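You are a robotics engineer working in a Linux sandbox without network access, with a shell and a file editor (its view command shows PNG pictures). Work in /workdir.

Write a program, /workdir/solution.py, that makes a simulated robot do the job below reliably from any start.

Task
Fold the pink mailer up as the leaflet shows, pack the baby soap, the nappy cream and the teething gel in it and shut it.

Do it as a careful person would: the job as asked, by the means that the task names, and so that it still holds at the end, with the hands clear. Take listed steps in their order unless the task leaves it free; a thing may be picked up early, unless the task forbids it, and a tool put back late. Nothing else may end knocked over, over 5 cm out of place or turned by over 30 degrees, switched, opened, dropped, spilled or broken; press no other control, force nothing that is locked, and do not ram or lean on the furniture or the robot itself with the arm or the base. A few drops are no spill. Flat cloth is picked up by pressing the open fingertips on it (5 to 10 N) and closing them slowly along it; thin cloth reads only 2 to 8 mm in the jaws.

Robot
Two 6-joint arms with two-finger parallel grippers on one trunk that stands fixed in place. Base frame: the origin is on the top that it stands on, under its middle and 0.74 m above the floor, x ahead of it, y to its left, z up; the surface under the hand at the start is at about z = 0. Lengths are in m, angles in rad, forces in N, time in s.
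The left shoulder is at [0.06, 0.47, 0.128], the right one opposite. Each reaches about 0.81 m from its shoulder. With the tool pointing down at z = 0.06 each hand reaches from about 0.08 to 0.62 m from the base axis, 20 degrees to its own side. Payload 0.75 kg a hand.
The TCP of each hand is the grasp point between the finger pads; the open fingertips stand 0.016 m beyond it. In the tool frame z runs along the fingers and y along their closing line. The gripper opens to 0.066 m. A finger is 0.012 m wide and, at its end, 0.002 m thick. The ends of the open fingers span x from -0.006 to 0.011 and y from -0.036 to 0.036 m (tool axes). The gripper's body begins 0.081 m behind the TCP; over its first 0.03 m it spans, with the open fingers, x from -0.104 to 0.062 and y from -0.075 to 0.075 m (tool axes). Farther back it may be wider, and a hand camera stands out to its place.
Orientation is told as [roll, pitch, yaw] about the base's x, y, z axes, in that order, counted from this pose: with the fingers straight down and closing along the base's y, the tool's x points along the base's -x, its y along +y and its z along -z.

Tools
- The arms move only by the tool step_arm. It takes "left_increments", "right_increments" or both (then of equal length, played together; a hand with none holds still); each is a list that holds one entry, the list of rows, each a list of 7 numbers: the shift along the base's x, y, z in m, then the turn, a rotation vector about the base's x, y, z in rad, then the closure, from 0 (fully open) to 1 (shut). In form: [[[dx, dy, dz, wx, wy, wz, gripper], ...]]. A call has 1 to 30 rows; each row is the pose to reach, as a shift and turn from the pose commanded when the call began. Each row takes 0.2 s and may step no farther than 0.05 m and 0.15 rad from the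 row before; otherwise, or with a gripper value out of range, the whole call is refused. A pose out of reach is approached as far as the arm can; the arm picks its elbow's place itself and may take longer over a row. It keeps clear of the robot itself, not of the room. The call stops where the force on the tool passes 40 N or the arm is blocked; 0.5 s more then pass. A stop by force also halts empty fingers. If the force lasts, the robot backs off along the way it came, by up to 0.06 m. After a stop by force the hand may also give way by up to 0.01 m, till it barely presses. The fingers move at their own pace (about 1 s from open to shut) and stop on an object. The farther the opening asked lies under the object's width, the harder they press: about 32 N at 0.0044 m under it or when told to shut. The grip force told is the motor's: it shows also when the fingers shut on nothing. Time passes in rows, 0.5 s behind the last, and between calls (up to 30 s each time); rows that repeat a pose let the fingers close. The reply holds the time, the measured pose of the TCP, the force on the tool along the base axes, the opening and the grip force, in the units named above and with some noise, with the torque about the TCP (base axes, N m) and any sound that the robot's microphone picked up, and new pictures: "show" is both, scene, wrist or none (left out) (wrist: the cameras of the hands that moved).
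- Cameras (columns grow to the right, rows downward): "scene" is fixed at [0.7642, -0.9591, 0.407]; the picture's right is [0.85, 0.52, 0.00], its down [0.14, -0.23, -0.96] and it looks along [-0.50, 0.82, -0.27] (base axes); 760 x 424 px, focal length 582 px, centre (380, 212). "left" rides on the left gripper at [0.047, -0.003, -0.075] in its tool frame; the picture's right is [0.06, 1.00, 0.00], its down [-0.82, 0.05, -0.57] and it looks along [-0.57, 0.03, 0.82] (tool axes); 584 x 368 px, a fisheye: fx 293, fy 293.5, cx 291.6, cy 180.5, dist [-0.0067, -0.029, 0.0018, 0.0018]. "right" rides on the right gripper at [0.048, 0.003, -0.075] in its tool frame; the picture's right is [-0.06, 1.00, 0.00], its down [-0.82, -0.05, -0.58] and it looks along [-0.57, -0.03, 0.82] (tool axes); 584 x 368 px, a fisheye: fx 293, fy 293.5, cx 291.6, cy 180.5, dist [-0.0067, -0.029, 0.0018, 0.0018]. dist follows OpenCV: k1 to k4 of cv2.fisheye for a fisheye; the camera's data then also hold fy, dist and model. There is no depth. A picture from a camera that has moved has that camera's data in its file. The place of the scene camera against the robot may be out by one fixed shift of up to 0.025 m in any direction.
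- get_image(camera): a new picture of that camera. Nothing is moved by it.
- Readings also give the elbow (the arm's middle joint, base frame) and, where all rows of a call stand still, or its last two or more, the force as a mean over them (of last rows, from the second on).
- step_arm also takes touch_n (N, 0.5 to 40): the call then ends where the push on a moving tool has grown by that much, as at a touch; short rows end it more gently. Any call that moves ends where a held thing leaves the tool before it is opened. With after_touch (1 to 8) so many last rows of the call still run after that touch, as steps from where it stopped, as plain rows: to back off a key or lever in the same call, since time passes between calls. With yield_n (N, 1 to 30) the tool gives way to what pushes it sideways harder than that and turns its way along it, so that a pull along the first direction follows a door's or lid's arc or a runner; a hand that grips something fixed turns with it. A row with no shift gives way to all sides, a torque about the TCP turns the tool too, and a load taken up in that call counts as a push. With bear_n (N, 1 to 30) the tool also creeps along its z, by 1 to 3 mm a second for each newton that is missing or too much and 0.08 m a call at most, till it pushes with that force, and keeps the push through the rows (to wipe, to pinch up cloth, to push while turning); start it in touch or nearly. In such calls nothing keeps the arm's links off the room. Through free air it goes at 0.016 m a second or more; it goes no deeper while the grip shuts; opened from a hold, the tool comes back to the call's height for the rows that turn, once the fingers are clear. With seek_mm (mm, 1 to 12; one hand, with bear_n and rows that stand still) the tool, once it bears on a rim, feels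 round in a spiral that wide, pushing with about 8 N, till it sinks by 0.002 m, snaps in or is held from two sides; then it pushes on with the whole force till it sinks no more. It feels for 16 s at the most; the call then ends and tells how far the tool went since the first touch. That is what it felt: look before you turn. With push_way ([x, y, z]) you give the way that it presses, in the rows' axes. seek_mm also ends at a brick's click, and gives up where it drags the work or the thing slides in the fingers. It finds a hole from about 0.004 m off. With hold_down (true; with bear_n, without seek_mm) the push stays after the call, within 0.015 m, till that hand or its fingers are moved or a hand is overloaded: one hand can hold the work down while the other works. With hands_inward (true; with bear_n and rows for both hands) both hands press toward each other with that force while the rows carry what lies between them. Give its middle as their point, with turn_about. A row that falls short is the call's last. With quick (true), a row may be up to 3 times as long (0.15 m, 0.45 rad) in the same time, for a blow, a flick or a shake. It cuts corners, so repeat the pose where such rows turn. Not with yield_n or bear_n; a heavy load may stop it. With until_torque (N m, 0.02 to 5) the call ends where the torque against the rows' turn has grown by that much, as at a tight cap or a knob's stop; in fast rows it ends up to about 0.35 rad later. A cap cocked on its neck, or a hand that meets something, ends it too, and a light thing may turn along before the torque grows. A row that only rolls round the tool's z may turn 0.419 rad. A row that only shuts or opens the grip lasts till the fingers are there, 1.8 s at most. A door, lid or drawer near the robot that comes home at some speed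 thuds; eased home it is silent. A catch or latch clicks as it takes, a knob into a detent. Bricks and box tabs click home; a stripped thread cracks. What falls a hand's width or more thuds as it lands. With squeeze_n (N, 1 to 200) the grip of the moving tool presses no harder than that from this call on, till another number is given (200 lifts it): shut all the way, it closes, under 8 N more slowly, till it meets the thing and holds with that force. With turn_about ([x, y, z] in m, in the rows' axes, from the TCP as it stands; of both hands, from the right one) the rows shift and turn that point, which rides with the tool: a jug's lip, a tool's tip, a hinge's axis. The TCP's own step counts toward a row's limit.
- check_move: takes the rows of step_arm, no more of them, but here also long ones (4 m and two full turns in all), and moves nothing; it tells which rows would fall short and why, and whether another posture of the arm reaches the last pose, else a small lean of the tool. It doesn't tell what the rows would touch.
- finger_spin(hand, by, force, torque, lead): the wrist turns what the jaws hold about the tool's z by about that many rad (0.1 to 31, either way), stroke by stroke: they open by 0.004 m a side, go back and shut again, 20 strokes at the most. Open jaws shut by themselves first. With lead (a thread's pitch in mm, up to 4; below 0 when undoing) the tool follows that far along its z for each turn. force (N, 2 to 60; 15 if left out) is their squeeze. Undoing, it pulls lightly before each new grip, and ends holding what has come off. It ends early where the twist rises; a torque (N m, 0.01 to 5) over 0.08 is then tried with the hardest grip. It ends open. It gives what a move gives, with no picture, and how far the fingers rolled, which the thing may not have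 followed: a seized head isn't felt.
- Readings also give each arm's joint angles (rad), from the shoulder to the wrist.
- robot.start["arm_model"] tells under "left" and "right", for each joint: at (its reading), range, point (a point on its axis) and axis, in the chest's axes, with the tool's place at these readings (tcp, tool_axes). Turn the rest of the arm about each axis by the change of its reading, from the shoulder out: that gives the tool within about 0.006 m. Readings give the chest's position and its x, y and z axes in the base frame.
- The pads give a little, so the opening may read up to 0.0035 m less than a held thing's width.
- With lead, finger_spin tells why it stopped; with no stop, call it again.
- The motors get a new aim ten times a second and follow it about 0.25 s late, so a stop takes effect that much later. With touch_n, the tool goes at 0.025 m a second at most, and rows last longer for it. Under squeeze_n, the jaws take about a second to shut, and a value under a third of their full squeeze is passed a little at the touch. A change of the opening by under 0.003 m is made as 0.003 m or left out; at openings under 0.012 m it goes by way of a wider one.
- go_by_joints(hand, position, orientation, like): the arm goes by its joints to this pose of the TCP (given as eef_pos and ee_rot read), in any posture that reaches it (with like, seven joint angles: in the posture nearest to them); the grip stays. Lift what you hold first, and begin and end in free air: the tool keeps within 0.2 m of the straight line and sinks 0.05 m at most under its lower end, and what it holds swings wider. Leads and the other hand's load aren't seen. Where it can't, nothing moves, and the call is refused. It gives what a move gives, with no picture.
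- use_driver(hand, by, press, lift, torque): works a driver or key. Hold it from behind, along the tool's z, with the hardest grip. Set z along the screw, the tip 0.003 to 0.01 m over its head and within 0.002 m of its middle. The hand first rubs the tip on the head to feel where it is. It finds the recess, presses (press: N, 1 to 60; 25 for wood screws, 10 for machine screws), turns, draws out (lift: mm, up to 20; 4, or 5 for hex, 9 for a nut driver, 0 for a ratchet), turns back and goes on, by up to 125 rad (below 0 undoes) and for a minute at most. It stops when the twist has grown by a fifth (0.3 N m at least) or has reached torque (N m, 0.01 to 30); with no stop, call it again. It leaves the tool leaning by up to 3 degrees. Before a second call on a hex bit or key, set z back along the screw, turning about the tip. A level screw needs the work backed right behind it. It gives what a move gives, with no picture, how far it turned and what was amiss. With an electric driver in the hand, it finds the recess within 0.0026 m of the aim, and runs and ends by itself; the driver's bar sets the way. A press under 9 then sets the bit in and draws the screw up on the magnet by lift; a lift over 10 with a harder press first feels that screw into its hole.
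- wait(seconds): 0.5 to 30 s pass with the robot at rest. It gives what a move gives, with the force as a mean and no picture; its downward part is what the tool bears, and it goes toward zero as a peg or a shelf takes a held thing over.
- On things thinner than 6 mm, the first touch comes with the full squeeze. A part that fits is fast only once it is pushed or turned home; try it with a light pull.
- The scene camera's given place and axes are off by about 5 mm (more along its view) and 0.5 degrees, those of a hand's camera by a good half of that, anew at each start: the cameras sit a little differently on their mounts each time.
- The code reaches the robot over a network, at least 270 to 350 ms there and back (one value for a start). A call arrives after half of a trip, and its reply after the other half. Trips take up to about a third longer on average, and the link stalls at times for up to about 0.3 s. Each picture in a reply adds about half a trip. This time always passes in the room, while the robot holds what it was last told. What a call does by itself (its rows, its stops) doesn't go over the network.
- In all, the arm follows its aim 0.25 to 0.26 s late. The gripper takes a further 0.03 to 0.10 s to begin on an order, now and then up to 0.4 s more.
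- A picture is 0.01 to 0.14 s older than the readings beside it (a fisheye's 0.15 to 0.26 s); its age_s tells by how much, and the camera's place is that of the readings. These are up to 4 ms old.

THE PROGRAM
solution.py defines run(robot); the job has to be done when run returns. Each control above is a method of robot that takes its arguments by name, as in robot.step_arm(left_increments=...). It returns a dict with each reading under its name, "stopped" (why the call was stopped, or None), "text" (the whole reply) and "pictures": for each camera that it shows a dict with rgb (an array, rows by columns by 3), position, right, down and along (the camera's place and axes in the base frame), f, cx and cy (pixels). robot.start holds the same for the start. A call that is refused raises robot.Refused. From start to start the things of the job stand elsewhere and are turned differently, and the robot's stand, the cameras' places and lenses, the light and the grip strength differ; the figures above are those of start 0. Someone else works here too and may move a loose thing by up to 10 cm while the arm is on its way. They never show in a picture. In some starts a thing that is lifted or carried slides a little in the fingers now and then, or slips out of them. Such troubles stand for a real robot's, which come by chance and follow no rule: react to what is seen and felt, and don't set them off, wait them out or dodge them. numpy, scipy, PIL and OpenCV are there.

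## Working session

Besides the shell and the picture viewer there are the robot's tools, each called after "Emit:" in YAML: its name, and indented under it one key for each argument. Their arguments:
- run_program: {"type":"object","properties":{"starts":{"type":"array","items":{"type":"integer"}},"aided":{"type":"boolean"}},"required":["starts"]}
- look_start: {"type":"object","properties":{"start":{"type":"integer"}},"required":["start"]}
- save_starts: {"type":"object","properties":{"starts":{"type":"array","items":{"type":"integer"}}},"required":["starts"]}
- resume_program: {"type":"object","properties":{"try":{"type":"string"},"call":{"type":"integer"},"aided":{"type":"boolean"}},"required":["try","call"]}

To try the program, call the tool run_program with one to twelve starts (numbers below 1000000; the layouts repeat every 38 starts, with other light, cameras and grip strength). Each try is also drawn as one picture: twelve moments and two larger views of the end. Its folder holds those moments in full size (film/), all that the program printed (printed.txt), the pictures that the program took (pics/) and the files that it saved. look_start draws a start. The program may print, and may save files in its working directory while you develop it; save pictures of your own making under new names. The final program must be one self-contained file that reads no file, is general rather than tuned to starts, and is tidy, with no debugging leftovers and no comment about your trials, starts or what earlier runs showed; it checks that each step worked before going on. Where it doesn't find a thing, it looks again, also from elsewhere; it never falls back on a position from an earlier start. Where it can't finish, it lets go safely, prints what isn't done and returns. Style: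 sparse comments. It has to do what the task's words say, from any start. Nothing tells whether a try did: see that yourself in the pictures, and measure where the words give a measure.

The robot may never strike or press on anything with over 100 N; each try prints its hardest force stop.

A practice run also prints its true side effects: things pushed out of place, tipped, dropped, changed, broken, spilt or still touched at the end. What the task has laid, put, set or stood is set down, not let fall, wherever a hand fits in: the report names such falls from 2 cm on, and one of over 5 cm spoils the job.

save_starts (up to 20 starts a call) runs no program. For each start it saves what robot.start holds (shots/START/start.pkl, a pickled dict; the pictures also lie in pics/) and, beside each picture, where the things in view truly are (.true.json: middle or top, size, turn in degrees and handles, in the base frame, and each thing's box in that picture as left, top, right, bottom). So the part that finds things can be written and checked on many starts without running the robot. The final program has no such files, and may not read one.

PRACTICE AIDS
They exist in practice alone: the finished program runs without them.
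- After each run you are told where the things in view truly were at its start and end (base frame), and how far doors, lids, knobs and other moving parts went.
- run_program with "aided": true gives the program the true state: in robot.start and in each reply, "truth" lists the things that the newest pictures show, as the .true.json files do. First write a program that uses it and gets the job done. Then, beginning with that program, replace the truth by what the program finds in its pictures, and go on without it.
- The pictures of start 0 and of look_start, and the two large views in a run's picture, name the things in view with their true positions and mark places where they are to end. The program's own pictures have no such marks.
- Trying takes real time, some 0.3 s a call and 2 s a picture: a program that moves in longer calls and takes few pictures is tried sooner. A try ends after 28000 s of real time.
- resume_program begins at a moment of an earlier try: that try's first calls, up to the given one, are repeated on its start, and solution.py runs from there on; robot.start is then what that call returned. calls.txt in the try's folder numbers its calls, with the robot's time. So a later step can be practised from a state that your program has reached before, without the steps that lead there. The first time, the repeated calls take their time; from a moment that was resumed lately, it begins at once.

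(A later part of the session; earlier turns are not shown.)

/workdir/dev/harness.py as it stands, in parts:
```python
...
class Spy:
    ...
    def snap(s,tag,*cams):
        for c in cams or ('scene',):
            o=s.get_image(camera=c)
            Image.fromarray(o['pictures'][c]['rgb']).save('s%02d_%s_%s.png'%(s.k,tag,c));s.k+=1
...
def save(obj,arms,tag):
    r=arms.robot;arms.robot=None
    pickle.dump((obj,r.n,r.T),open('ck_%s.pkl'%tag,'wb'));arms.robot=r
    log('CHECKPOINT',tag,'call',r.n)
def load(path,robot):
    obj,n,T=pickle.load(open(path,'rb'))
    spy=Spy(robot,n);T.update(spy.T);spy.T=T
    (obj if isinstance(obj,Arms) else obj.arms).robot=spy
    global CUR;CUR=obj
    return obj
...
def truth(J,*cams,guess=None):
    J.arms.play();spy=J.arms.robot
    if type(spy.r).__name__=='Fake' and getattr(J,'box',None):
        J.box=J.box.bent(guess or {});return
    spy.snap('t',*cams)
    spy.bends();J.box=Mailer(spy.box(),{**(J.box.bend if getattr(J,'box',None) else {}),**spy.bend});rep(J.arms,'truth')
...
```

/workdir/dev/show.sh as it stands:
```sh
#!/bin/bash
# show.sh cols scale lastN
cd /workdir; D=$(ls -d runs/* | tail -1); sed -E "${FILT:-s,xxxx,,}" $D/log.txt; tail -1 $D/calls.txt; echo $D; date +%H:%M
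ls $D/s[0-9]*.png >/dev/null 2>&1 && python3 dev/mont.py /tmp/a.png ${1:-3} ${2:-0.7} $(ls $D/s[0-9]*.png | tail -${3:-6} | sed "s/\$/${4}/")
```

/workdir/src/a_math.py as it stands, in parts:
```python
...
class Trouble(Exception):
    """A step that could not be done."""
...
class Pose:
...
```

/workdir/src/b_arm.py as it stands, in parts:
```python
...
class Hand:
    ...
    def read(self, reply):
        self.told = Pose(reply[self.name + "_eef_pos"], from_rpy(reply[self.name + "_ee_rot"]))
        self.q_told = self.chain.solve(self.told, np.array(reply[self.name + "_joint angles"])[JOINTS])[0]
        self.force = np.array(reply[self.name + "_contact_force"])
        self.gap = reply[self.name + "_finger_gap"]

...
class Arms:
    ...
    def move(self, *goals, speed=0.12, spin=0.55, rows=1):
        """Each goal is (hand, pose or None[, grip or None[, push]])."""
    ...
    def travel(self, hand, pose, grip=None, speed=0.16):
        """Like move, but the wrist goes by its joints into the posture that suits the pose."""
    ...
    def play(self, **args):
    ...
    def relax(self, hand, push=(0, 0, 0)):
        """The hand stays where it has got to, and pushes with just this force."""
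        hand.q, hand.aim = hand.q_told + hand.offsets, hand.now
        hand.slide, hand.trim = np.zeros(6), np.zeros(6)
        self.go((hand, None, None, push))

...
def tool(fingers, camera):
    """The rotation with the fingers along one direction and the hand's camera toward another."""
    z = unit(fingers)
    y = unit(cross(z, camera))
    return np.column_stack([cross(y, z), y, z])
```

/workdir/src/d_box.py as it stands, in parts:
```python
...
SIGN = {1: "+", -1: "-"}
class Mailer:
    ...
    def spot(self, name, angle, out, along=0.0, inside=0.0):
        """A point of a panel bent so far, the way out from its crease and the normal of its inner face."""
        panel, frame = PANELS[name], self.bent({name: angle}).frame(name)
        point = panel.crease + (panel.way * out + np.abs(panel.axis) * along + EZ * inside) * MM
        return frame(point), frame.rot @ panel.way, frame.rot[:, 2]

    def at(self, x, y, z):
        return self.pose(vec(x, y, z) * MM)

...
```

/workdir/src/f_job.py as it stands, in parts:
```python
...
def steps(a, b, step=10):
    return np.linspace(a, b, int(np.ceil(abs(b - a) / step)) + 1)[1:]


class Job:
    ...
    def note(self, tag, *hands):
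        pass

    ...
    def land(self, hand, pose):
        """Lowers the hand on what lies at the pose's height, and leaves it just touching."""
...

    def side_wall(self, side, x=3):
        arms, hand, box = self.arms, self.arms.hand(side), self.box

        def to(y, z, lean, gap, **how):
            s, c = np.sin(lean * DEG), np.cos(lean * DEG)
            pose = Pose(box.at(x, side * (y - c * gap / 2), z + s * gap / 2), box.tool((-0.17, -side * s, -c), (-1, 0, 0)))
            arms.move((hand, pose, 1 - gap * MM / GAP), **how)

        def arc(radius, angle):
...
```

```bash
cd /workdir && cat dev/flat.py dev/cam.py dev/mont.py dev/opt_ear.py; cat runs/036_start19/log.txt | head -70; ls runs/034_start19 runs/028_start19
```

```text
import sys,pickle,json
sys.path.insert(0,'/workdir/dev')
from cam import *
from scipy.ndimage import map_coordinates
HALF=[(106,0),(107,4.5),(109.3,8),(113,10.4),(117,11),(117,95),(116,95),(114.4,121),(99,146.3),(63,146.3),(59.5,142.5),(59.3,98),None,(58,100),(58,159.3),(54,159.3),(54,166),(51,224),(-51,224),(-54,166),(-54,159.3),(-58,159.3),(-58,100),None,
(-59.3,98),(-59.5,142.5),(-63,146.3),(-99,146.3),(-114.4,121),(-116,95),None,(-120,88),(-125.6,104),(-134.5,116.3),(-149.5,128.8),(-166,138.4),(-202.3,138.4),(-219.7,88),(-227,88),(-227,83),(-263,83),(-270,81.6),(-276,77.7),(-280,72),(-281,65),(-281,0)]
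def outline(step=3.0):
    P=[];N=[]
    def seg(a,b):
        a=np.array(a,float);b=np.array(b,float);L=np.linalg.norm(b-a);n=max(1,int(L/step));t=(b-a)/L
        for i in range(n):
            p=a+(b-a)*(i+.5)/n
            if abs(p[0])<61 and abs(p[0])>57 and p[1]<147: continue
            for sg in (1,-1):
                P.append([p[0],sg*p[1],3]);N.append([t[1],-sg*t[0],0])
    for a,b in zip(HALF,HALF[1:]):
        if a and b: seg(a,b)
    for x0,x1 in ((18,41),(-41,-18)):
        seg((x1,89.4),(x0,89.4));seg((x0,89.4),(x0,93.6));seg((x0,93.6),(x1,93.6));seg((x1,93.6),(x1,89.4))
    return np.array(P)/1000,np.array(N)
def pinkness(rgb):
    f=cv2.GaussianBlur(rgb.astype(np.float32),(0,0),0.7)+4
    L=np.log(f); a=L[...,0]-L[...,1]; b=L[...,2]-L[...,1]; v=f.mean(-1)
    m=(a>0.12)&(b>-0.06)&(b<0.3)&(v>90)&(a+b>0.2)
    a0,b0=np.median(a[m]),np.median(b[m])
    s=np.clip(1-np.hypot((a-a0)/0.25,(b-b0)/0.3),0,1)*np.clip((v-35)/40,0,1)
    return s,v
def fit(cam,pose,spans=(40,30,20,12,8,5,4,4)):
    s,v=pinkness(cam.rgb)
    dark=cv2.morphologyEx((v<65).astype(np.uint8),cv2.MORPH_OPEN,np.ones((7,7),np.uint8))
    dark=cv2.dilate(dark,np.ones((9,9),np.uint8))
    blue=cv2.GaussianBlur(cam.rgb[...,2].astype(np.float32),(0,0),0.6)
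    P,N=outline();Rz=expm([0,0,pose[2]]);P=P@Rz.T+[pose[0],pose[1],0];N=N@Rz.T
    for sp in spans:
        uv=cam.project(P);T=cam.project(P+np.cross(N,[0,0,1])*1e-4)-uv;n=np.c_[T[:,1],-T[:,0]];n/=np.linalg.norm(n,axis=1,keepdims=True)+1e-12
        n*=np.sign(((cam.project(P+N*1e-4)-uv)*n).sum(1))[:,None]
        k=np.arange(-sp-1,sp+1.01,0.5);S=uv[:,None]+n[:,None]*k[None,:,None]
        g=lambda im,cv=0:map_coordinates(im,[S[...,1],S[...,0]],order=1,cval=cv)
        pr=g(s if sp>5 else blue/150);bad=g(dark.astype(np.float32),1)>0
        d=pr[:,:-4]-pr[:,4:];d[bad[:,:-4]|bad[:,4:]]=0
        j=d.argmax(1);i=np.arange(len(j));ok=(d[i,j]>0.15)&(j>0)&(j<d.shape[1]-1)
        j=np.clip(j,1,d.shape[1]-2)
        off=k[j+2]+0.25*(d[i,j-1]-d[i,j+1])/np.minimum(d[i,j-1]-2*d[i,j]+d[i,j+1],-1e-6)
        tgt=(uv+n*off[:,None])[ok];n=n[ok];Q=P[ok]
        for it in range(6):
            def r(x): return ((cam.lens((Q-cam.p-x[:3])@(expm(x[3:])@cam.R))-tgt)*n).sum(1)
            r0=r(np.zeros(6));J=np.array([(r(e*1e-6)-r0)/1e-6 for e in np.eye(6)]).T
            w=1/(1+(r0/(sp/8))**2)
            H=J.T@(J*w[:,None]);x=-np.linalg.solve(H+np.diag([1e3]*3+[30]*3)*sp*sp/16,J.T@(w*r0))
            cam.p=cam.p+x[:3];cam.R=expm(x[3:])@cam.R
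    return (np.abs(r0)<1).sum(),np.median(np.abs(r0)),H,P
if __name__=='__main__':
    from rect1 import rect
    PS=np.load('dev/poses0.npy');out=[];ims=[]
    for run,k in (('runs/004_start11',11),('runs/004_start13',13)):
        st,log=pickle.load(open(run+'/log.pkl','rb'))
        for i,(h,p,R,o) in enumerate(log):
            if not o.get('pictures'): continue
            cam=Cam(o['pictures'][h]);p0,R0=cam.p,cam.R
            n,e,H,P=fit(cam,PS[k])
            out.append((k,i,h,n,e,H,cam.p,cam.R))
            print(k,i,h,n,round(e,2),((cam.p-p0)*1000).round(1),np.degrees(logm(cam.R@R0.T)).round(1))
    pickle.dump(out,open('dev/fit1.pkl','wb'))
import numpy as np, cv2
from kin import *
class Cam:
    def __init__(s, d):
        s.rgb = d.get('rgb'); s.p = np.array(d['position'], float)
        u, _, vt = np.linalg.svd(np.array([d['right'], d['down'], d['along']], float).T)
        s.R = u @ vt
        s.f = np.array([d['f'], d.get('fy', d['f'])]); s.c = np.array([d['cx'], d['cy']])
        s.k = np.array(d['dist']) if d.get('model') == 'fisheye' else None
    def lens(s, X):
        if s.k is None: return X[..., :2] / np.maximum(X[..., 2:], 1e-3) * s.f + s.c
        r = np.hypot(X[..., 0], X[..., 1]) + 1e-12
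        t = np.minimum(np.arctan2(r, X[..., 2]), 1.6); t2 = t * t
        d = t * (1 + t2 * (s.k[0] + t2 * (s.k[1] + t2 * (s.k[2] + t2 * s.k[3]))))
        return X[..., :2] * (d / r)[..., None] * s.f + s.c
    def project(s, P): return s.lens((np.asarray(P) - s.p) @ s.R)
    def rays(s, uv):
        m = (np.asarray(uv, float) - s.c) / s.f
        if s.k is None:
            X = np.concatenate([m, np.ones_like(m[..., :1])], -1); X /= np.linalg.norm(X, axis=-1, keepdims=True)
        else:
            d = np.hypot(m[..., 0], m[..., 1]) + 1e-12; t = d.copy()
            for _ in range(12):
                t2 = t * t; t = d / (1 + t2 * (s.k[0] + t2 * (s.k[1] + t2 * (s.k[2] + t2 * s.k[3]))))
            X = np.concatenate([m * (np.sin(t) / d)[..., None], np.cos(t)[..., None]], -1)
        return X @ s.R.T
    def on_plane(s, uv, z):
        d = s.rays(uv); return s.p + d * ((z - s.p[2]) / d[..., 2:])
import sys
from PIL import Image, ImageDraw
# usage: mont.py out cols scale files...
out,cols,sc=sys.argv[1],int(sys.argv[2]),float(sys.argv[3]); fs=sys.argv[4:]
ims=[]
for f in fs:
    crop=None
    if '@' in f:
        f,c=f.split('@'); crop=tuple(int(x) for x in c.split(','))
    im=Image.open(f).convert('RGB')
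    if crop: im=im.crop(crop)
    im=im.resize((int(im.width*sc),int(im.height*sc)),Image.LANCZOS)
    ImageDraw.Draw(im).text((3,3),f.split('/')[-1],fill=(0,255,0))
    ims.append(im)
w=max(i.width for i in ims);h=max(i.height for i in ims)
W=Image.new('RGB',(w*cols,h*((len(ims)+cols-1)//cols)))
for k,i in enumerate(ims): W.paste(i,((k%cols)*w,(k//cols)*h))
W.save(out)
import sys; sys.path[:0]=['/workdir/src','/workdir/dev']
from harness import *
import geo,itertools
J,_,_=pickle.load(open('/workdir/runs/018_start19/ck_lidhold.pkl','rb'))
def R(box,side,az,el,roll):
    f=vec(np.sin(az*DEG)*np.cos(el*DEG),-side*np.cos(az*DEG)*np.cos(el*DEG),-np.sin(el*DEG))
    return box.tool(f,(0,0,-1))@turn(EZ*roll*side*DEG)
for side in (-1,1):
  h=J.arms.hand(side);s=SIGN[side]
  for name in ('back ear'+s,'front ear'+s):
    end=np.sign(PANELS[name].crease[0])
    for angles in ((-45,0,40),(60,100,134)):
        res=[];S=[]
        for a in angles:
            box=Mailer(on_table(.303,-.093,12*DEG),{'front':90,'back':90,'front ear'+s:-20,'back ear'+s:75,name:max(a,-22)})
            S.append((box,{n:box.frame(n).inv() for n in PANELS},box.spot(name,a,42,-9*end,-1.5)))
        for az,el,roll in itertools.product((-40,-30,-20,-10,0,10,20,30),(30,36,42,48,56),(-90,-60,-30,0,30,60,90)):
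            c=99;own=99;P=[]
            for box,fr,(p,_,n) in S:
                pose=touching(p,n,R(box,side,az,el,roll));P.append(pose);C=geo.clear(pose,0,box,skip=27,frames=fr)
                own=min(own,C.pop(('finger',name)));c=min(c,min(v*(1.5 if k[0]=='finger' else 1) for k,v in C.items()))
            if c<10: continue
            Q=[h.chain.posture(p@TIP.inv()) for p in P];q5=min(abs(q[4]) for q,e in Q)
            if max(e for q,e in Q)<1e-3 and q5>0.33: res.append((round(min(c,25)+min(own,3)),az,el,roll,round(q5,2),round(own)))
        print(name,angles,*[fm(r,2).replace('.00','') for r in sorted(res)[::-1][:9]])
print(R(Mailer(Pose()),1,0,40,90)[:,0],R(Mailer(Pose()),-1,0,40,90)[:,0])
[199] truth box(304,-92,2) y12.7 B=87 be+=71 F=81 fe+=60
[202] truth box(304,-92,2) y12.7 B=87 be+=71 be-=72 F=81 fe+=60 fe-=76
== 35 10 5 (3.4,-229.3,2.0) (-2,-1,4) edge z 1.5 (0.0,-0.1,0.1)
in (2.4,-226.3,2.3) (0,-8,-1) edge z 1.5 (0.0,-0.1,0.1)
0.7 (4.1,-226.2,3.4) (0,-10,-2) edge z 2.4 (0.4,-0.1,0.1)
1.5 (3.7,-226.2,3.9) (-1,-8,-2) edge z 2.8 (0.6,-0.1,0.1)
3 (3.0,-226.2,5.9) (-1,-10,-2) edge z 5.0 (1.0,0.7,0.5)
5 (3.0,-225.9,7.5) (-2,-9,-2) edge z 6.6 (1.0,1.4,1.3)
9 (-2.4,-208.7,12.8) (0,1,-3) edge z 4.2 (0.2,1.0,1.1)
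[226] truth box(304,-91,2) y12.7 B=87 be+=71 be-=72 F=81 fe+=60 fe-=76
== 35 6 5 (3.8,-229.2,2.3) (-2,0,2) edge z 4.2 (0.2,1.0,1.1)
in (1.2,-214.0,3.5) (0,-3,0) edge z 17.7 (4.9,2.7,2.4)
0.7 (1.6,-213.5,4.0) (0,-6,-2) edge z 17.9 (4.9,2.8,2.5)
1.5 (0.6,-206.2,7.4) (-2,-3,-2) edge z 27.0 (7.5,4.6,4.0)
[247] truth box(304,-90,2) y12.7 B=87 be+=71 be-=72 F=81 fe+=60 fe-=76
== 35 10 -10 (-10.4,-228.2,2.1) (-2,-1,2) edge z 5.7 (0.7,1.2,1.3)
in (-12.6,-206.5,4.3) (0,-2,0) edge z 25.4 (6.4,4.9,4.5)
0.7 (-12.6,-195.9,7.5) (1,-3,-1) edge z 36.3 (9.6,7.0,6.4)
[267] truth box(303,-90,2) y12.1 B=87 be+=71 be-=72 F=81 fe+=60 fe-=76
== 20 10 5 (7.9,-227.9,1.4) (-2,0,2) edge z 3.7 (0.0,1.0,1.1)
in (8.2,-225.8,1.7) (-1,-8,1) edge z 3.6 (0.0,1.0,1.0)
0.7 (8.2,-225.7,1.8) (1,-10,-2) edge z 3.6 (0.0,1.0,1.0)
1.5 (8.5,-225.5,3.4) (-1,-10,-1) edge z 5.2 (0.7,1.0,1.0)
3 (8.1,-225.6,4.8) (-1,-8,-2) edge z 6.5 (1.3,1.0,1.0)
5 (8.4,-225.4,7.0) (0,-11,-2) edge z 8.8 (1.9,1.6,1.3)
9 (8.0,-225.1,11.1) (0,-9,-1) edge z 12.8 (1.9,3.5,3.2)
[291] truth box(304,-90,2) y12.3 B=87 be+=71 be-=72 F=81 fe+=60 fe-=76
== 50 10 5 (4.7,-228.8,2.5) (-2,-2,4) edge z 4.2 (0.3,0.9,1.0)
in (-2.3,-198.7,5.4) (2,0,-1) edge z 23.4 (6.5,3.8,3.4)
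0.7 (-7.1,-187.9,8.1) (1,-3,-1) edge z 30.7 (6.5,7.4,7.0)
[313] truth box(304,-90,2) y12.7 B=87 be+=71 F=81 fe+=60 fe-=76
== 58 8 5 (1.3,-228.2,2.6) (-1,0,2) edge z 2.6 (0.0,0.5,0.5)
in (1.6,-226.7,2.8) (0,-7,1) edge z 2.6 (0.0,0.5,0.5)
0.7 (1.7,-226.6,3.5) (-2,-9,-1) edge z 3.2 (0.3,0.5,0.5)
1.5 (2.4,-226.9,4.5) (-2,-8,-2) edge z 4.3 (0.8,0.5,0.5)
3 (2.5,-227.1,6.3) (-2,-7,-2) edge z 6.0 (1.5,0.6,0.5)
5 (2.7,-226.7,8.3) (0,-6,-2) edge z 8.0 (1.7,1.4,1.2)
9 (1.6,-226.3,12.2) (-1,-8,-2) edge z 11.9 (1.7,3.2,3.0)
[337] truth box(305,-89,2) y12.9 B=87 be+=71 be-=72 F=81 fe+=60 fe-=76
== 35 10 5 (1.9,-228.3,2.3) (-1,0,2) edge z 4.0 (0.3,0.8,0.9)
in (2.2,-208.2,4.2) (-1,-6,1) edge z 23.0 (5.0,5.2,4.8)
0.7 (1.7,-204.5,6.1) (-4,-7,1) edge z 26.6 (2.0,10.0,9.8)
1.5 (-0.1,-198.3,8.0) (-2,-6,1) edge z 31.7 (2.1,12.5,12.3)
runs/028_start19:
calls.txt
film
film.png
hist.pkl
log.txt
pics
printed.txt
s00_t_scene.png
s01_j_scene.png
s02_j_scene.png
s03_j_scene.png
s04_t_scene.png
solution.py

runs/034_start19:
calls.txt
ck_back.pkl
ck_ears.pkl
ck_front.pkl
ck_walls.pkl
film
film.png
hist.pkl
log.txt
pics
printed.txt
s00_t_scene.png
s01_t_scene.png
s02_t_scene.png
s03_t_scene.png
s04_t_scene.png
s05_t_scene.png
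s06_t_scene.png
s07_t_scene.png
s08_t_scene.png
s09_t_scene.png
s10_t_scene.png
s11_t_scene.png
solution.py
```

View /workdir/start0/pics/000_scene.png

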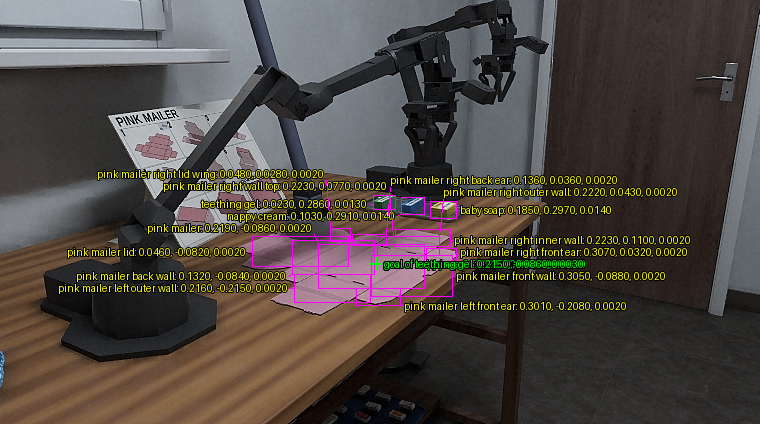

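```bash
cd /workdir && cat runs/028_start19/log.txt; tail -32 runs/034_start19/log.txt | cut -c1-220; python3 dev/mont.py /tmp/a.png 2 1.0 runs/028_start19/s01_j_scene.png@60,60,560,400 runs/028_start19/s02_j_scene.png@60,60,560,400 runs/028_start19/s04_t_scene.png@60,60,560,400 runs/034_start19/s11_t_scene.png@60,60,560,400
```

```text
[110] truth box(303,-99,2) y11.4 B=77 be+=63 be-=63 F=61 fe+=62 fe-=64 i-=39 w-=-3
[111] lifted r@(11,-74,104) e(2.7,-1.7,2.1) F(-3,-2,4) g63.8 | box(303,-99,2) y11.4 B=67 be+=63 be-=91 F=60 fe+=62 fe-=91 i-=51 o-=90 t-=7
[112] back r@(7,-185,62) e(-0.6,1.4,0.4) F(2,-1,-1) g50.4 | box(303,-99,2) y11.4 B=67 be+=63 be-=66 F=60 fe+=62 fe-=64 i-=40 o-=45 t-=3
[113] up r@(10,-89,73) e(2.0,-2.2,0.8) F(0,-3,-2) g50.6 | box(303,-99,2) y11.4 B=66 be+=63 be-=89 F=59 fe+=62 fe-=89 i-=45 o-=88 t-=4
[115] roll r@(11,-84,71) e(2.9,-1.2,1.7) F(1,0,-1) g50.4 | box(303,-99,2) y11.4 B=66 be+=63 be-=90 F=59 fe+=62 fe-=90 i-=55 o-=90 t-=7
[116] roll r@(11,-81,67) e(3.0,-1.1,2.4) F(1,-2,0) g47.4 | box(303,-99,2) y11.4 B=66 be+=63 be-=91 F=59 fe+=62 fe-=91 i-=66 o-=91 t-=10
[117] roll r@(11,-79,61) e(3.1,-0.6,1.8) F(0,-2,1) g47.4 | box(303,-99,2) y11.4 B=66 be+=63 be-=90 F=59 fe+=62 fe-=90 i-=80 o-=90 t-=12
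[118] roll r@(10,-79,52) e(2.6,-0.9,1.8) F(-2,-2,2) g44.5 | box(303,-99,2) y11.4 B=66 be+=63 be-=90 F=59 fe+=62 fe-=90 i-=100 o-=90 t-=12
[119] roll r@(11,-83,45) e(3.5,-0.2,8.3) F(-7,-7,16) g36.0 | box(303,-99,2) y11.4 B=66 be+=63 be-=90 F=60 fe+=62 fe-=90 i-=113 o-=90 t-=13
[120] roll r@(12,-84,44) e(3.8,4.8,17.2) F(-8,-4,34) g33.4 | box(303,-99,2) y11.4 B=66 be+=63 be-=90 F=60 fe+=62 fe-=90 i-=115 o-=90 t-=15
[122] squeeze r@(12,-84,43) e(3.9,11.0,21.1) F(-6,-1,33) g33.0 | box(304,-98,2) y11.4 B=66 be+=63 be-=90 F=61 fe+=62 fe-=90 i-=114 o-=90 t-=17
   [124] right hand out of reach, approached as far as the arm can: row 1 (row 1: the arm can't take that pose from this posture; short by 0.0 m and 0.052 rad)
[124] open r@(12,-84,43) e(4.0,11.0,21.4) F(0,-1,0) g33.1 | box(304,-98,2) y11.4 B=67 be+=63 be-=90 F=61 fe+=62 fe-=90 i-=114 o-=90 t-=18
   [125] stopped in row 3 (right hand): the held thing left the tool; the commanded pose is now the measured one
TROUBLE a move was stopped: stopped in row 3 (right hand): the held thing left the tool; the commanded pose is now the measured one
[126] truth box(302,-100,2) y10.3 B=67 be+=63 be-=78 F=61 fe+=61 fe-=76 i-=77 o-=67 t-=7
[49] 135 r@(4,-58,46) e(3.3,-3.5,-0.3) F(7,2,1) g44.5 | box(301,-93,5) y12.3 t4 B=4 F=133
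[58] top r@(-3,-58,32) e(-0.4,0.2,-0.7) F(10,2,18) g44.2 | box(300,-95,2) y11.8 F=150 fe-=-32
[61] truth box(300,-95,2) y11.8 F=88 fe-=-15
CHECKPOINT front call 61
[78] pry r@(-181,-122,14) e(-0.8,0.3,0.0) F(-1,-9,0) g39.5 | box(300,-94,2) y11.9 
[103] pry85 r@(-180,-76,65) e(1.5,-0.4,0.4) F(-4,-4,15) g39.8 | box(300,-93,2) y11.8 w-=81
[105] truth box(300,-93,2) y11.7 F=88 w-=44
[122] press l@(-5,189,5) e(-0.1,0.1,-0.1) F(1,-2,9) g65.9 | box(299,-92,2) y11.8 F=86 fe+=-15 w-=44
[123] truth box(299,-92,2) y11.7 F=88 fe+=-15 w-=44
[128] pinch r@(-188,-105,30) e(-1.0,1.1,1.1) F(0,-2,0) g1.9 | box(299,-92,2) y11.8 F=86 fe+=-15 w-=55
[130] top r@(18,-119,109) e(2.8,-1.9,3.3) F(-1,-4,-2) g1.8 | box(305,-91,2) y13.2 B=132 F=87 fe+=-15 fe-=-15 lid=4 w-=-30
[132] truth box(304,-91,2) y12.9 B=69 F=86 fe+=-15
CHECKPOINT back call 132
[135] 135 r@(-23,-39,39) e(-1.1,0.5,-0.8) F(-5,-5,3) g0.0 | box(305,-91,2) y12.9 B=135 F=88 fe+=-15
[148] top r@(-14,-41,25) e(0.8,-0.1,-1.3) F(-5,3,15) g0.0 | box(305,-91,2) y12.9 B=154 be+=-49 be-=-49 F=82 fe+=-15 lid=-3
[152] truth box(305,-91,2) y12.9 B=92 be+=-25 be-=-25 F=80 fe+=-15
CHECKPOINT walls call 152
[154] back ear- r@(-21,-70,22) e(1.4,-1.3,0.4) F(4,-1,-1) g0.0 | box(305,-91,2) y12.9 B=90 be+=-24 be-=130 F=81 fe+=-15 fe-=-15
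[156] front ear- r@(30,-70,29) e(1.8,-0.7,0.5) F(-4,-1,1) g0.0 | box(304,-91,2) y12.8 B=88 be+=-24 be-=72 F=79 fe+=-15 fe-=139
[158] truth box(304,-91,2) y12.9 B=89 be+=-24 be-=72 F=80 fe+=-15 fe-=76
[171] press r@(-11,-189,6) e(0.0,0.0,0.0) F(2,1,10) g65.9 | box(304,-91,2) y12.9 B=89 be+=-24 be-=72 F=80 fe+=-15 fe-=76
[173] back ear+ l@(-22,69,23) e(2.2,0.2,-0.3) F(0,3,1) g0.0 | box(304,-91,2) y12.6 B=90 be+=128 be-=72 F=79 fe+=-15 fe-=76
[177] front ear+ l@(25,71,28) e(-0.7,0.2,-0.2) F(-2,4,0) g0.0 | box(304,-91,2) y12.7 B=87 be+=71 be-=72 F=80 fe+=130 fe-=76
[179] truth box(304,-91,2) y12.7 B=88 be-=72 F=82 fe+=73 fe-=76
[197] press l@(12,58,2) e(0.0,0.0,0.0) F(2,-3,13) g0.0 | box(304,-92,2) y12.7 B=87 be+=71 F=81 fe+=60
[198] truth box(304,-92,2) y12.7 B=87 be+=71 F=81 fe+=60
CHECKPOINT ears call 198
[216] pry r@(5,-210,13) e(0.1,0.4,0.0) F(0,-10,1) g40.0 | box(304,-91,2) y12.6 B=87 be+=71 be-=72 F=81 fe+=60 fe-=76
[222] pry85 r@(7,-147,62) e(2.5,1.1,1.4) F(0,0,-1) g39.0 | box(305,-90,2) y12.7 B=87 be+=71 be-=72 F=81 fe+=60 fe-=76
[224] truth box(305,-90,2) y12.7 B=87 be+=71 be-=72 F=81 fe+=60 fe-=76
TROUBLE need
[225] truth box(305,-90,2) y12.7 B=87 be+=71 be-=72 F=81 fe+=60 fe-=76
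```

View /tmp/a.png

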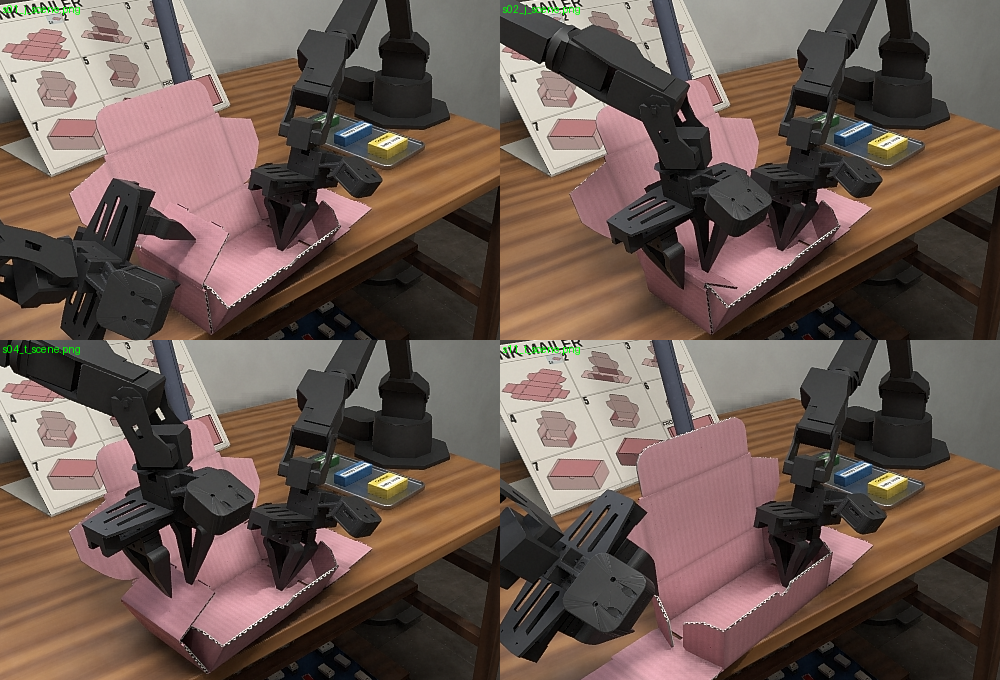

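```bash
cd /workdir && python3 - <<'E'
import re
s=open('src/f_job.py').read()
a=s.index("    def side_wall(self")
s=s[:a]+'''    def get_under(self, hand, name, length, along, rot, gap=0.064, force=8):
        """Works the lower fingertip under a flat panel; lifting the edge by friction first leaves a slit for it."""
        arms, box = self.arms, self.box
        edge, out, _ = box.spot(name, 0, length, along)
        other = rot[:, 1] * np.sign(rot[2, 1]) * gap / 2
        start = Pose(edge * (1, 1, 0) + (4 * out + 1.5 * EZ) * MM + other, rot)

        def depth():
            return (edge + other - hand.now.p) @ out / MM
        arms.travel(hand, start + 0.04 * EZ, 1 - gap / GAP)
        for _ in range(5):
            self.land(hand, start)
            for push, down in ((5, 3), (5, 3), (6, 3), (force, 2)):
                arms.relax(hand, -push * out - down * EZ)
                if depth() > 6:
                    arms.relax(hand)
                    return
            felt = hand.now
            for a in (0.7, 1.5, 3, 5, 9, 13):
                point, way, _ = box.spot(name, a, length, along)
                arms.go((hand, felt + (point - edge), None, -force * way))
                if depth() > 7:
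                    break
            self.note("lift%d" % a, hand)
            arms.move((hand, start + (0.012 * out + 0.012 * EZ)), rows=3)
        raise Trouble(f"no finger got under the {name} panel")

    def side_wall(self, side, x=3):
        arms, hand, box = self.arms, self.arms.hand(side), self.box

        def rot(lean):
            return box.tool((-0.17, -side * np.sin(lean * DEG), -np.cos(lean * DEG)), (-1, 0, 0))

        def to(y, z, lean, gap, **how):
            s, c = np.sin(lean * DEG), np.cos(lean * DEG)
            arms.move((hand, Pose(box.at(x, side * (y - c * gap / 2), z + s * gap / 2), rot(lean)), 1 - gap * MM / GAP), **how)

        def arc(radius, angle):
            return 98.3 + radius * np.cos(angle * DEG), 1.5 + radius * np.sin(angle * DEG)
        self.get_under(hand, "top" + SIGN[side], 66, x, box.tool((0, -side * 0.82, -0.57), (-1, 0, 0)))
        self.note("under", hand)
        to(205, 8, 55, 64)
        to(185, 16, 55, 64)
        self.note("w", hand)
        for a in steps(12, 88, 8):
            to(*arc(74, a), 58, 64)
            if 40<a<50: self.note("w", hand)
        self.note("lifted", hand)
        to(*arc(75, 88), 58, 25, rows=5)
        to(140, 70, 58, 25)
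        to(205, 50, 58, 25)
        to(200, 40, 58, 50, rows=3)
        self.note("back", hand)
        for a in steps(38, 88):
            to(*arc(50, a), 58, 50)
            self.note("up", hand)
        self.snap()
        for y, z, lean, gap in ((100, 52, 45, 49), (100, 52, 32, 48), (100, 51, 20, 46), (100, 48, 5, 44),
                                (100, 37, 0, 35), (100, 27, 0, 23)):
            to(y, z, lean, gap, rows=3)
            self.note("roll", hand)
            if hand.now.p[2] - hand.aim.p[2] > 0.008 and hand.force[2] > 10:
                raise Trouble("jam")
        self.snap()
        arms.go((hand, Pose(box.at(x, side * 95, 22), hand.aim.rot), 1), rows=5)
        self.note("squeeze", hand)
        self.snap()
        arms.go((hand, None, 0.45), rows=4)
        self.note("open", hand)
        arms.go((hand, hand.aim + 0.07 * EZ))
'''
open('src/f_job.py','w').write(s)
E
cat > solution.py <<'E'
import sys; sys.path[:0]=['/workdir/src','/workdir/dev']
from harness import *
@guarded
def run(robot):
    J=load('/workdir/runs/034_start19/ck_ears.pkl',robot);A=J.arms;spy=A.robot;L,R=A.hands
    truth(J)
    J.side_wall(-1)
    truth(J)
    save(J,A,'side')
E
python3 dev/dry.py 2>&1 | grep -v '^ \|^[0-9]'
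```

```text
[221] roll r@(4,-8 <- r finger/front ear-=0;
[223] squeeze r@(5 <- r finger/front ear-=0;
[225] open r@(5,-9 <- r finger/front ear-=0;
resume 034_start19 198 last: CHECKPOINT side call 226
```

Emit:
resume_program:
  try: "034_start19"
  call: 198
  aided: true

```text
start 19: the program ran to its end; ended at 432 s after 50 calls; force stops 0; side effects: gift box is still touched; gift box left side is still touched; gift box left inner is still touched; picture: runs/037_start19/film.png
truly, at the start (base frame, m): pink mailer middle [0.192, -0.014, 0.002], turned 110.0 degrees; baby soap middle [0.185, 0.296, 0.014], turned 98.0 degrees; pink mailer inside top [0.189, -0.015, 0.003], turned 110.0 degrees; nappy cream middle [0.104, 0.284, 0.014], turned 98.0 degrees; teething gel middle [0.025, 0.273, 0.013], turned 98.0 degrees; pink mailer front wall middle [0.274, 0.016, 0.002], turned to 0.0 degrees (shut 90.0, open 0.0); pink mailer left front ear middle [0.314, -0.097, 0.002], turned to -0.0 degrees (shut 90.0, open 0.0); pink mailer right front ear middle [0.232, 0.128, 0.002], turned to -0.0 degrees (shut 90.0, open 0.0); pink mailer left outer wall middle [0.237, -0.135, 0.002], turned to -0.0 degrees (shut 90.0, open 0.0); pink mailer left wall top middle [0.248, -0.167, 0.002], turned to 0.0 degrees (shut 90.0, open 0.0); pink mailer right outer wall middle [0.148, 0.107, 0.002], turned to -0.0 degrees (shut 90.0, open 0.0); pink mailer back wall middle [0.111, -0.044, 0.002], turned to -0.0 degrees (shut 90.0, open 0.0); pink mailer left inner wall middle [0.26, -0.198, 0.002], turned to 0.0 degrees (shut 90.0, open 0.0); pink mailer right wall top middle [0.137, 0.139, 0.002], turned to 0.0 degrees (shut 90.0, open 0.0);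 pink mailer left back ear middle [0.153, -0.156, 0.002], turned to 0.0 degrees (shut 90.0, open 0.0); pink mailer right back ear middle [0.071, 0.069, 0.002], turned to 0.0 degrees (shut 90.0, open 0.0)
truly, at the end (base frame, m): pink mailer middle [0.305, -0.09, 0.002], turned 103.0 degrees; baby soap middle [0.185, 0.296, 0.014], turned 98.0 degrees; pink mailer inside top [0.301, -0.091, 0.003], turned 103.0 degrees; nappy cream middle [0.104, 0.284, 0.014], turned 98.0 degrees; teething gel middle [0.025, 0.273, 0.013], turned 98.0 degrees; pink mailer left wall top middle [0.328, -0.185, 0.066], turned to 2.3 degrees (shut 90.0, open 0.0); pink mailer left outer wall middle [0.328, -0.186, 0.032], turned to 90.4 degrees (shut 90.0, open 0.0); pink mailer left front ear middle [0.364, -0.174, 0.035], turned to 90.2 degrees (shut 90.0, open 0.0); pink mailer left inner wall middle [0.329, -0.19, 0.099], turned to -11.5 degrees (shut 90.0, open 0.0); pink mailer right front ear middle [0.321, 0.024, 0.034], turned to 59.6 degrees (shut 90.0, open 0.0); pink mailer left back ear middle [0.29, -0.191, 0.036], turned to 90.2 degrees (shut 90.0, open 0.0); pink mailer right outer wall middle [0.276, 0.035, 0.002], turned to 0.1 degrees (shut 90.0, open 0.0); pink mailer right back ear middle [0.242, 0.001, 0.035], turned to 70.7 degrees (shut 90.0, open 0.0); pink mailer front wall middle [0.366, -0.076, 0.031], turned to 78.2 degrees (shut 90.0, open 0.0); pink mailer right wall top middle [0.268, 0.068, 0.002], turned to -0.3 degrees (shut 90.0, open 0.0); pink mailer back wall middle [0.244, -0.105, 0.031], turned to 77.0 degrees (shut 90.0, open 0.0)
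truly, parts that move: pink mailer front wall turns from 90 (shut) to 0 (open) degrees: 0 at the start, 0 to 80.7 on the way, 78.2 at the end; pink mailer left front ear turns from 90 (shut) to 0 (open) degrees: -0 at the start, -0 to 90.2 on the way, 90.2 at the end; pink mailer right front ear turns from 90 (shut) to 0 (open) degrees: -0 at the start, -0 to 59.7 on the way, 59.6 at the end; pink mailer left outer wall turns from 90 (shut) to 0 (open) degrees: -0 at the start, -0 to 90.4 on the way, 90.4 at the end; pink mailer left wall top turns from 90 (shut) to 0 (open) degrees: 0 at the start, -1.8 to 5.9 on the way, 2.3 at the end; pink mailer right outer wall turns from 90 (shut) to 0 (open) degrees: -0 at the start, -0 to 0.1 on the way, 0.1 at the end; pink mailer back wall turns from 90 (shut) to 0 (open) degrees: -0 at the start, -0 to 86.9 on the way, 77 at the end; pink mailer left inner wall turns from 90 (shut) to 0 (open) degrees: 0 at the start, -13.2 to 5.8 on the way, -11.5 at the end
```

```bash
cd /workdir && bash dev/show.sh 2 0.9 4 @60,60,560,400
```

```text
[199] truth box(304,-92,2) y12.7 B=87 be+=71 F=81 fe+=60
[222] lift13 r@(4,-207,43) e(0.3,-0.2,-1.3) F(-1,-7,-1) g65.9 | box(304,-91,2) y12.6 B=87 be+=71 be-=72 F=81 fe+=60 fe-=76 i-=6 t-=6
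[232] under r@(-1,-201,30) e(0.0,0.2,0.1) F(0,0,0) g65.9 | box(304,-91,2) y12.6 B=87 be+=71 be-=72 F=81 fe+=60 fe-=76
[233] w r@(0,-167,41) e(-1.3,0.6,-0.7) F(2,0,-2) g65.9 | box(305,-90,2) y12.9 B=87 be+=71 be-=72 F=81 fe+=60 fe-=76 i-=5 o-=10 t-=6
[234] w r@(3,-140,79) e(1.7,-2.5,0.1) F(0,-1,-4) g65.9 | box(305,-90,2) y12.9 B=83 be+=71 be-=75 F=81 fe+=60 fe-=76 i-=3 lid=-3 o-=40 t-=4
[235] lifted r@(4,-86,102) e(2.4,-1.1,-0.4) F(0,-1,-2) g65.9 | box(305,-90,2) y13.0 B=80 be+=71 be-=89 F=79 fe+=60 fe-=89 lid=-3 o-=88 t-=4
[236] back r@(0,-187,61) e(-0.1,0.6,0.3) F(3,0,-2) g50.2 | box(305,-90,2) y13.2 B=78 be+=71 be-=74 F=79 fe+=60 fe-=76 i-=-11 o-=44
[237] up r@(1,-121,61) e(0.3,-1.4,1.2) F(0,-1,0) g50.2 | box(305,-90,2) y13.2 B=77 be+=71 be-=76 F=79 fe+=60 fe-=77 i-=-11 o-=50
[238] up r@(2,-113,65) e(1.9,-0.7,0.1) F(-1,-2,-2) g50.2 | box(305,-90,2) y13.3 B=79 be+=71 be-=80 F=78 fe+=60 fe-=81 i-=-11 lid=-3 o-=60
[239] up r@(3,-106,69) e(2.5,-0.9,0.0) F(1,-1,-2) g50.2 | box(305,-90,2) y13.3 B=78 be+=71 be-=83 F=78 fe+=60 fe-=84 i-=-11 lid=-3 o-=70
[240] up r@(3,-98,71) e(2.6,-1.1,-0.2) F(0,-2,-2) g50.2 | box(305,-90,2) y13.3 B=78 be+=71 be-=86 F=78 fe+=60 fe-=86 i-=-11 lid=-3 o-=79
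[241] up r@(3,-91,72) e(2.7,-3.2,-0.3) F(0,-2,-2) g50.4 | box(305,-90,2) y13.3 B=79 be+=71 be-=89 F=78 fe+=60 fe-=89 i-=-13 lid=-3 o-=87
[243] roll r@(3,-86,69) e(2.7,-1.8,0.0) F(0,-2,-2) g50.2 | box(305,-90,2) y13.3 B=79 be+=71 be-=89 F=78 fe+=60 fe-=89 i-=-13 lid=-3 o-=88
[244] roll r@(4,-83,65) e(2.9,-2.1,-0.2) F(-1,-2,-1) g47.4 | box(305,-90,2) y13.3 B=79 be+=71 be-=89 F=78 fe+=60 fe-=89 i-=-13 lid=-3 o-=88
[245] roll r@(4,-81,58) e(2.7,-1.6,-0.7) F(-2,-2,0) g47.4 | box(305,-90,2) y13.2 B=77 be+=71 be-=89 F=78 fe+=60 fe-=89 i-=-13 o-=87
[246] roll r@(3,-82,50) e(2.1,-2.6,-0.2) F(-2,-3,1) g44.6 | box(305,-90,2) y13.2 B=77 be+=71 be-=88 F=78 fe+=60 fe-=88 i-=-10 o-=86
[247] roll r@(5,-83,45) e(4.0,0.7,8.2) F(-7,-3,14) g35.7 | box(305,-90,2) y13.2 B=77 be+=71 be-=90 F=78 fe+=60 fe-=90 i-=-12 o-=90
TROUBLE jam
[248] truth box(305,-90,2) y13.2 B=77 be+=71 be-=90 F=78 fe+=60 fe-=90 i-=-12 o-=90
248 431.9 s get_image
runs/037_start19
10:53
```

View /tmp/a.png

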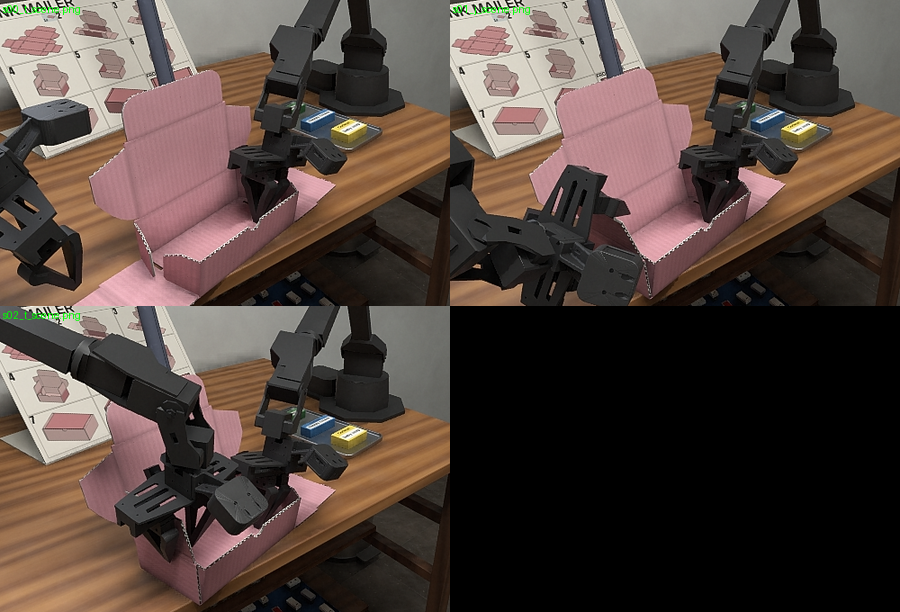

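```bash
cd /workdir && python3 - <<'E'
s=open('src/f_job.py').read()
s=s.replace('''        to(*arc(75, 88), 58, 25, rows=5)
        to(140, 70, 58, 25)
        to(205, 50, 58, 25)
        to(200, 40, 58, 50, rows=3)
        self.note("back", hand)
        for a in steps(38, 88):
            to(*arc(50, a), 58, 50)
            self.note("up", hand)
        self.snap()
''','''        for a in steps(88, 40):
            to(*arc(80, a), 58, 64)
        to(235, 60, 58, 64)
        to(235, 25, 58, 50)
        self.note("back", hand)
        self.mark("back")
        self.roll(side, x)

    def roll(self, side, x):
        arms, hand, box = self.arms, self.arms.hand(side), self.box

        def rot(lean):
            return box.tool((-0.17, -side * np.sin(lean * DEG), -np.cos(lean * DEG)), (-1, 0, 0))

        def to(y, z, lean, gap, **how):
            s, c = np.sin(lean * DEG), np.cos(lean * DEG)
            arms.move((hand, Pose(box.at(x, side * (y - c * gap / 2), z + s * gap / 2), rot(lean)), 1 - gap * MM / GAP), **how)

        def arc(radius, angle):
            return 98.3 + radius * np.cos(angle * DEG), 1.5 + radius * np.sin(angle * DEG)
        for a in steps(35, 88):
            to(*vec(*arc(95, a)) + (26.5, -42.4), 58, 50)
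        self.note("up", hand)
        to(112, 53, 58, 50)
        self.note("up", hand)
        to(101, 52, 58, 50)
        self.note("up", hand)
        self.snap()
''')
open('src/f_job.py','w').write(s)
open('dev/harness.py','a').write("Job.mark=lambda s,tag:(s.arms.play(),save(s,s.arms,tag))\n")
E
python3 dev/dry.py 2>&1 | grep -v '^ \|^[0-9]'
```

```text
[219] roll r@(4,-8 <- r finger/front ear-=0;
[221] squeeze r@(5 <- r finger/front ear-=0;
[223] open r@(5,-9 <- r finger/front ear-=0;
resume 034_start19 198 last: CHECKPOINT side call 224
```

Emit:
resume_program:
  try: "034_start19"
  call: 198
  aided: true

```text
start 19: the program ran to its end; ended at 444 s after 56 calls; force stops 0; side effects: gift box is still touched; picture: runs/038_start19/film.png
truly, at the start (base frame, m): pink mailer middle [0.192, -0.014, 0.002], turned 110.0 degrees; baby soap middle [0.185, 0.296, 0.014], turned 98.0 degrees; pink mailer inside top [0.189, -0.015, 0.003], turned 110.0 degrees; nappy cream middle [0.104, 0.284, 0.014], turned 98.0 degrees; teething gel middle [0.025, 0.273, 0.013], turned 98.0 degrees; pink mailer front wall middle [0.274, 0.016, 0.002], turned to 0.0 degrees (shut 90.0, open 0.0); pink mailer left front ear middle [0.314, -0.097, 0.002], turned to -0.0 degrees (shut 90.0, open 0.0); pink mailer right front ear middle [0.232, 0.128, 0.002], turned to -0.0 degrees (shut 90.0, open 0.0); pink mailer left outer wall middle [0.237, -0.135, 0.002], turned to -0.0 degrees (shut 90.0, open 0.0); pink mailer left wall top middle [0.248, -0.167, 0.002], turned to 0.0 degrees (shut 90.0, open 0.0); pink mailer right outer wall middle [0.148, 0.107, 0.002], turned to -0.0 degrees (shut 90.0, open 0.0); pink mailer back wall middle [0.111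, -0.044, 0.002], turned to -0.0 degrees (shut 90.0, open 0.0); pink mailer left inner wall middle [0.26, -0.198, 0.002], turned to 0.0 degrees (shut 90.0, open 0.0); pink mailer right wall top middle [0.137, 0.139, 0.002], turned to 0.0 degrees (shut 90.0, open 0.0); pink mailer left back ear middle [0.153, -0.156, 0.002], turned to 0.0 degrees (shut 90.0, open 0.0); pink mailer right back ear middle [0.071, 0.069, 0.002], turned to 0.0 degrees (shut 90.0, open 0.0)
truly, at the end (base frame, m): pink mailer middle [0.305, -0.09, 0.002], turned 103.0 degrees; baby soap middle [0.185, 0.296, 0.014], turned 98.0 degrees; pink mailer inside top [0.301, -0.091, 0.003], turned 103.0 degrees; nappy cream middle [0.104, 0.284, 0.014], turned 98.0 degrees; teething gel middle [0.025, 0.273, 0.013], turned 98.0 degrees; pink mailer left inner wall middle [0.33, -0.198, 0.071], turned to 65.8 degrees (shut 90.0, open 0.0); pink mailer right front ear middle [0.32, 0.024, 0.034], turned to 59.6 degrees (shut 90.0, open 0.0); pink mailer right outer wall middle [0.276, 0.035, 0.002], turned to 0.1 degrees (shut 90.0, open 0.0); pink mailer left wall top middle [0.336, -0.223, 0.053], turned to 32.1 degrees (shut 90.0, open 0.0); pink mailer right back ear middle [0.244, 0.001, 0.035], turned to 70.6 degrees (shut 90.0, open 0.0); pink mailer left front ear middle [0.364, -0.179, 0.035], turned to 78.9 degrees (shut 90.0, open 0.0); pink mailer front wall middle [0.365, -0.076, 0.031], turned to 79.7 degrees (shut 90.0, open 0.0); pink mailer left outer wall middle [0.332, -0.204, 0.026], turned to 52.0 degrees (shut 90.0, open 0.0); pink mailer left back ear middle [0.291, -0.196, 0.035], turned to 78.7 degrees (shut 90.0, open 0.0); pink mailer left lid wing middle [0.253, -0.215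, 0.116], turned to -2.3 degrees (shut 90.0, open 0.0); pink mailer right wall top middle [0.268, 0.068, 0.002], turned to -0.3 degrees (shut 90.0, open 0.0)
truly, parts that move: pink mailer front wall turns from 90 (shut) to 0 (open) degrees: 0 at the start, 0 to 80.7 on the way, 79.7 at the end; pink mailer left front ear turns from 90 (shut) to 0 (open) degrees: -0 at the start, -0 to 107.5 on the way, 78.9 at the end; pink mailer right front ear turns from 90 (shut) to 0 (open) degrees: -0 at the start, -0 to 59.7 on the way, 59.6 at the end; pink mailer left outer wall turns from 90 (shut) to 0 (open) degrees: -0 at the start, -0 to 93.6 on the way, 52 at the end; pink mailer left wall top turns from 90 (shut) to 0 (open) degrees: 0 at the start, -0.1 to 62.9 on the way, 32.1 at the end; pink mailer right outer wall turns from 90 (shut) to 0 (open) degrees: -0 at the start, -0 to 0.1 on the way, 0.1 at the end; pink mailer back wall turns from 90 (shut) to 0 (open) degrees: -0 at the start, -0 to 86.9 on the way, 79.4 at the end; pink mailer left inner wall turns from 90 (shut) to 0 (open) degrees: 0 at the start, 0 to 114.8 on the way, 65.8 at the end
```

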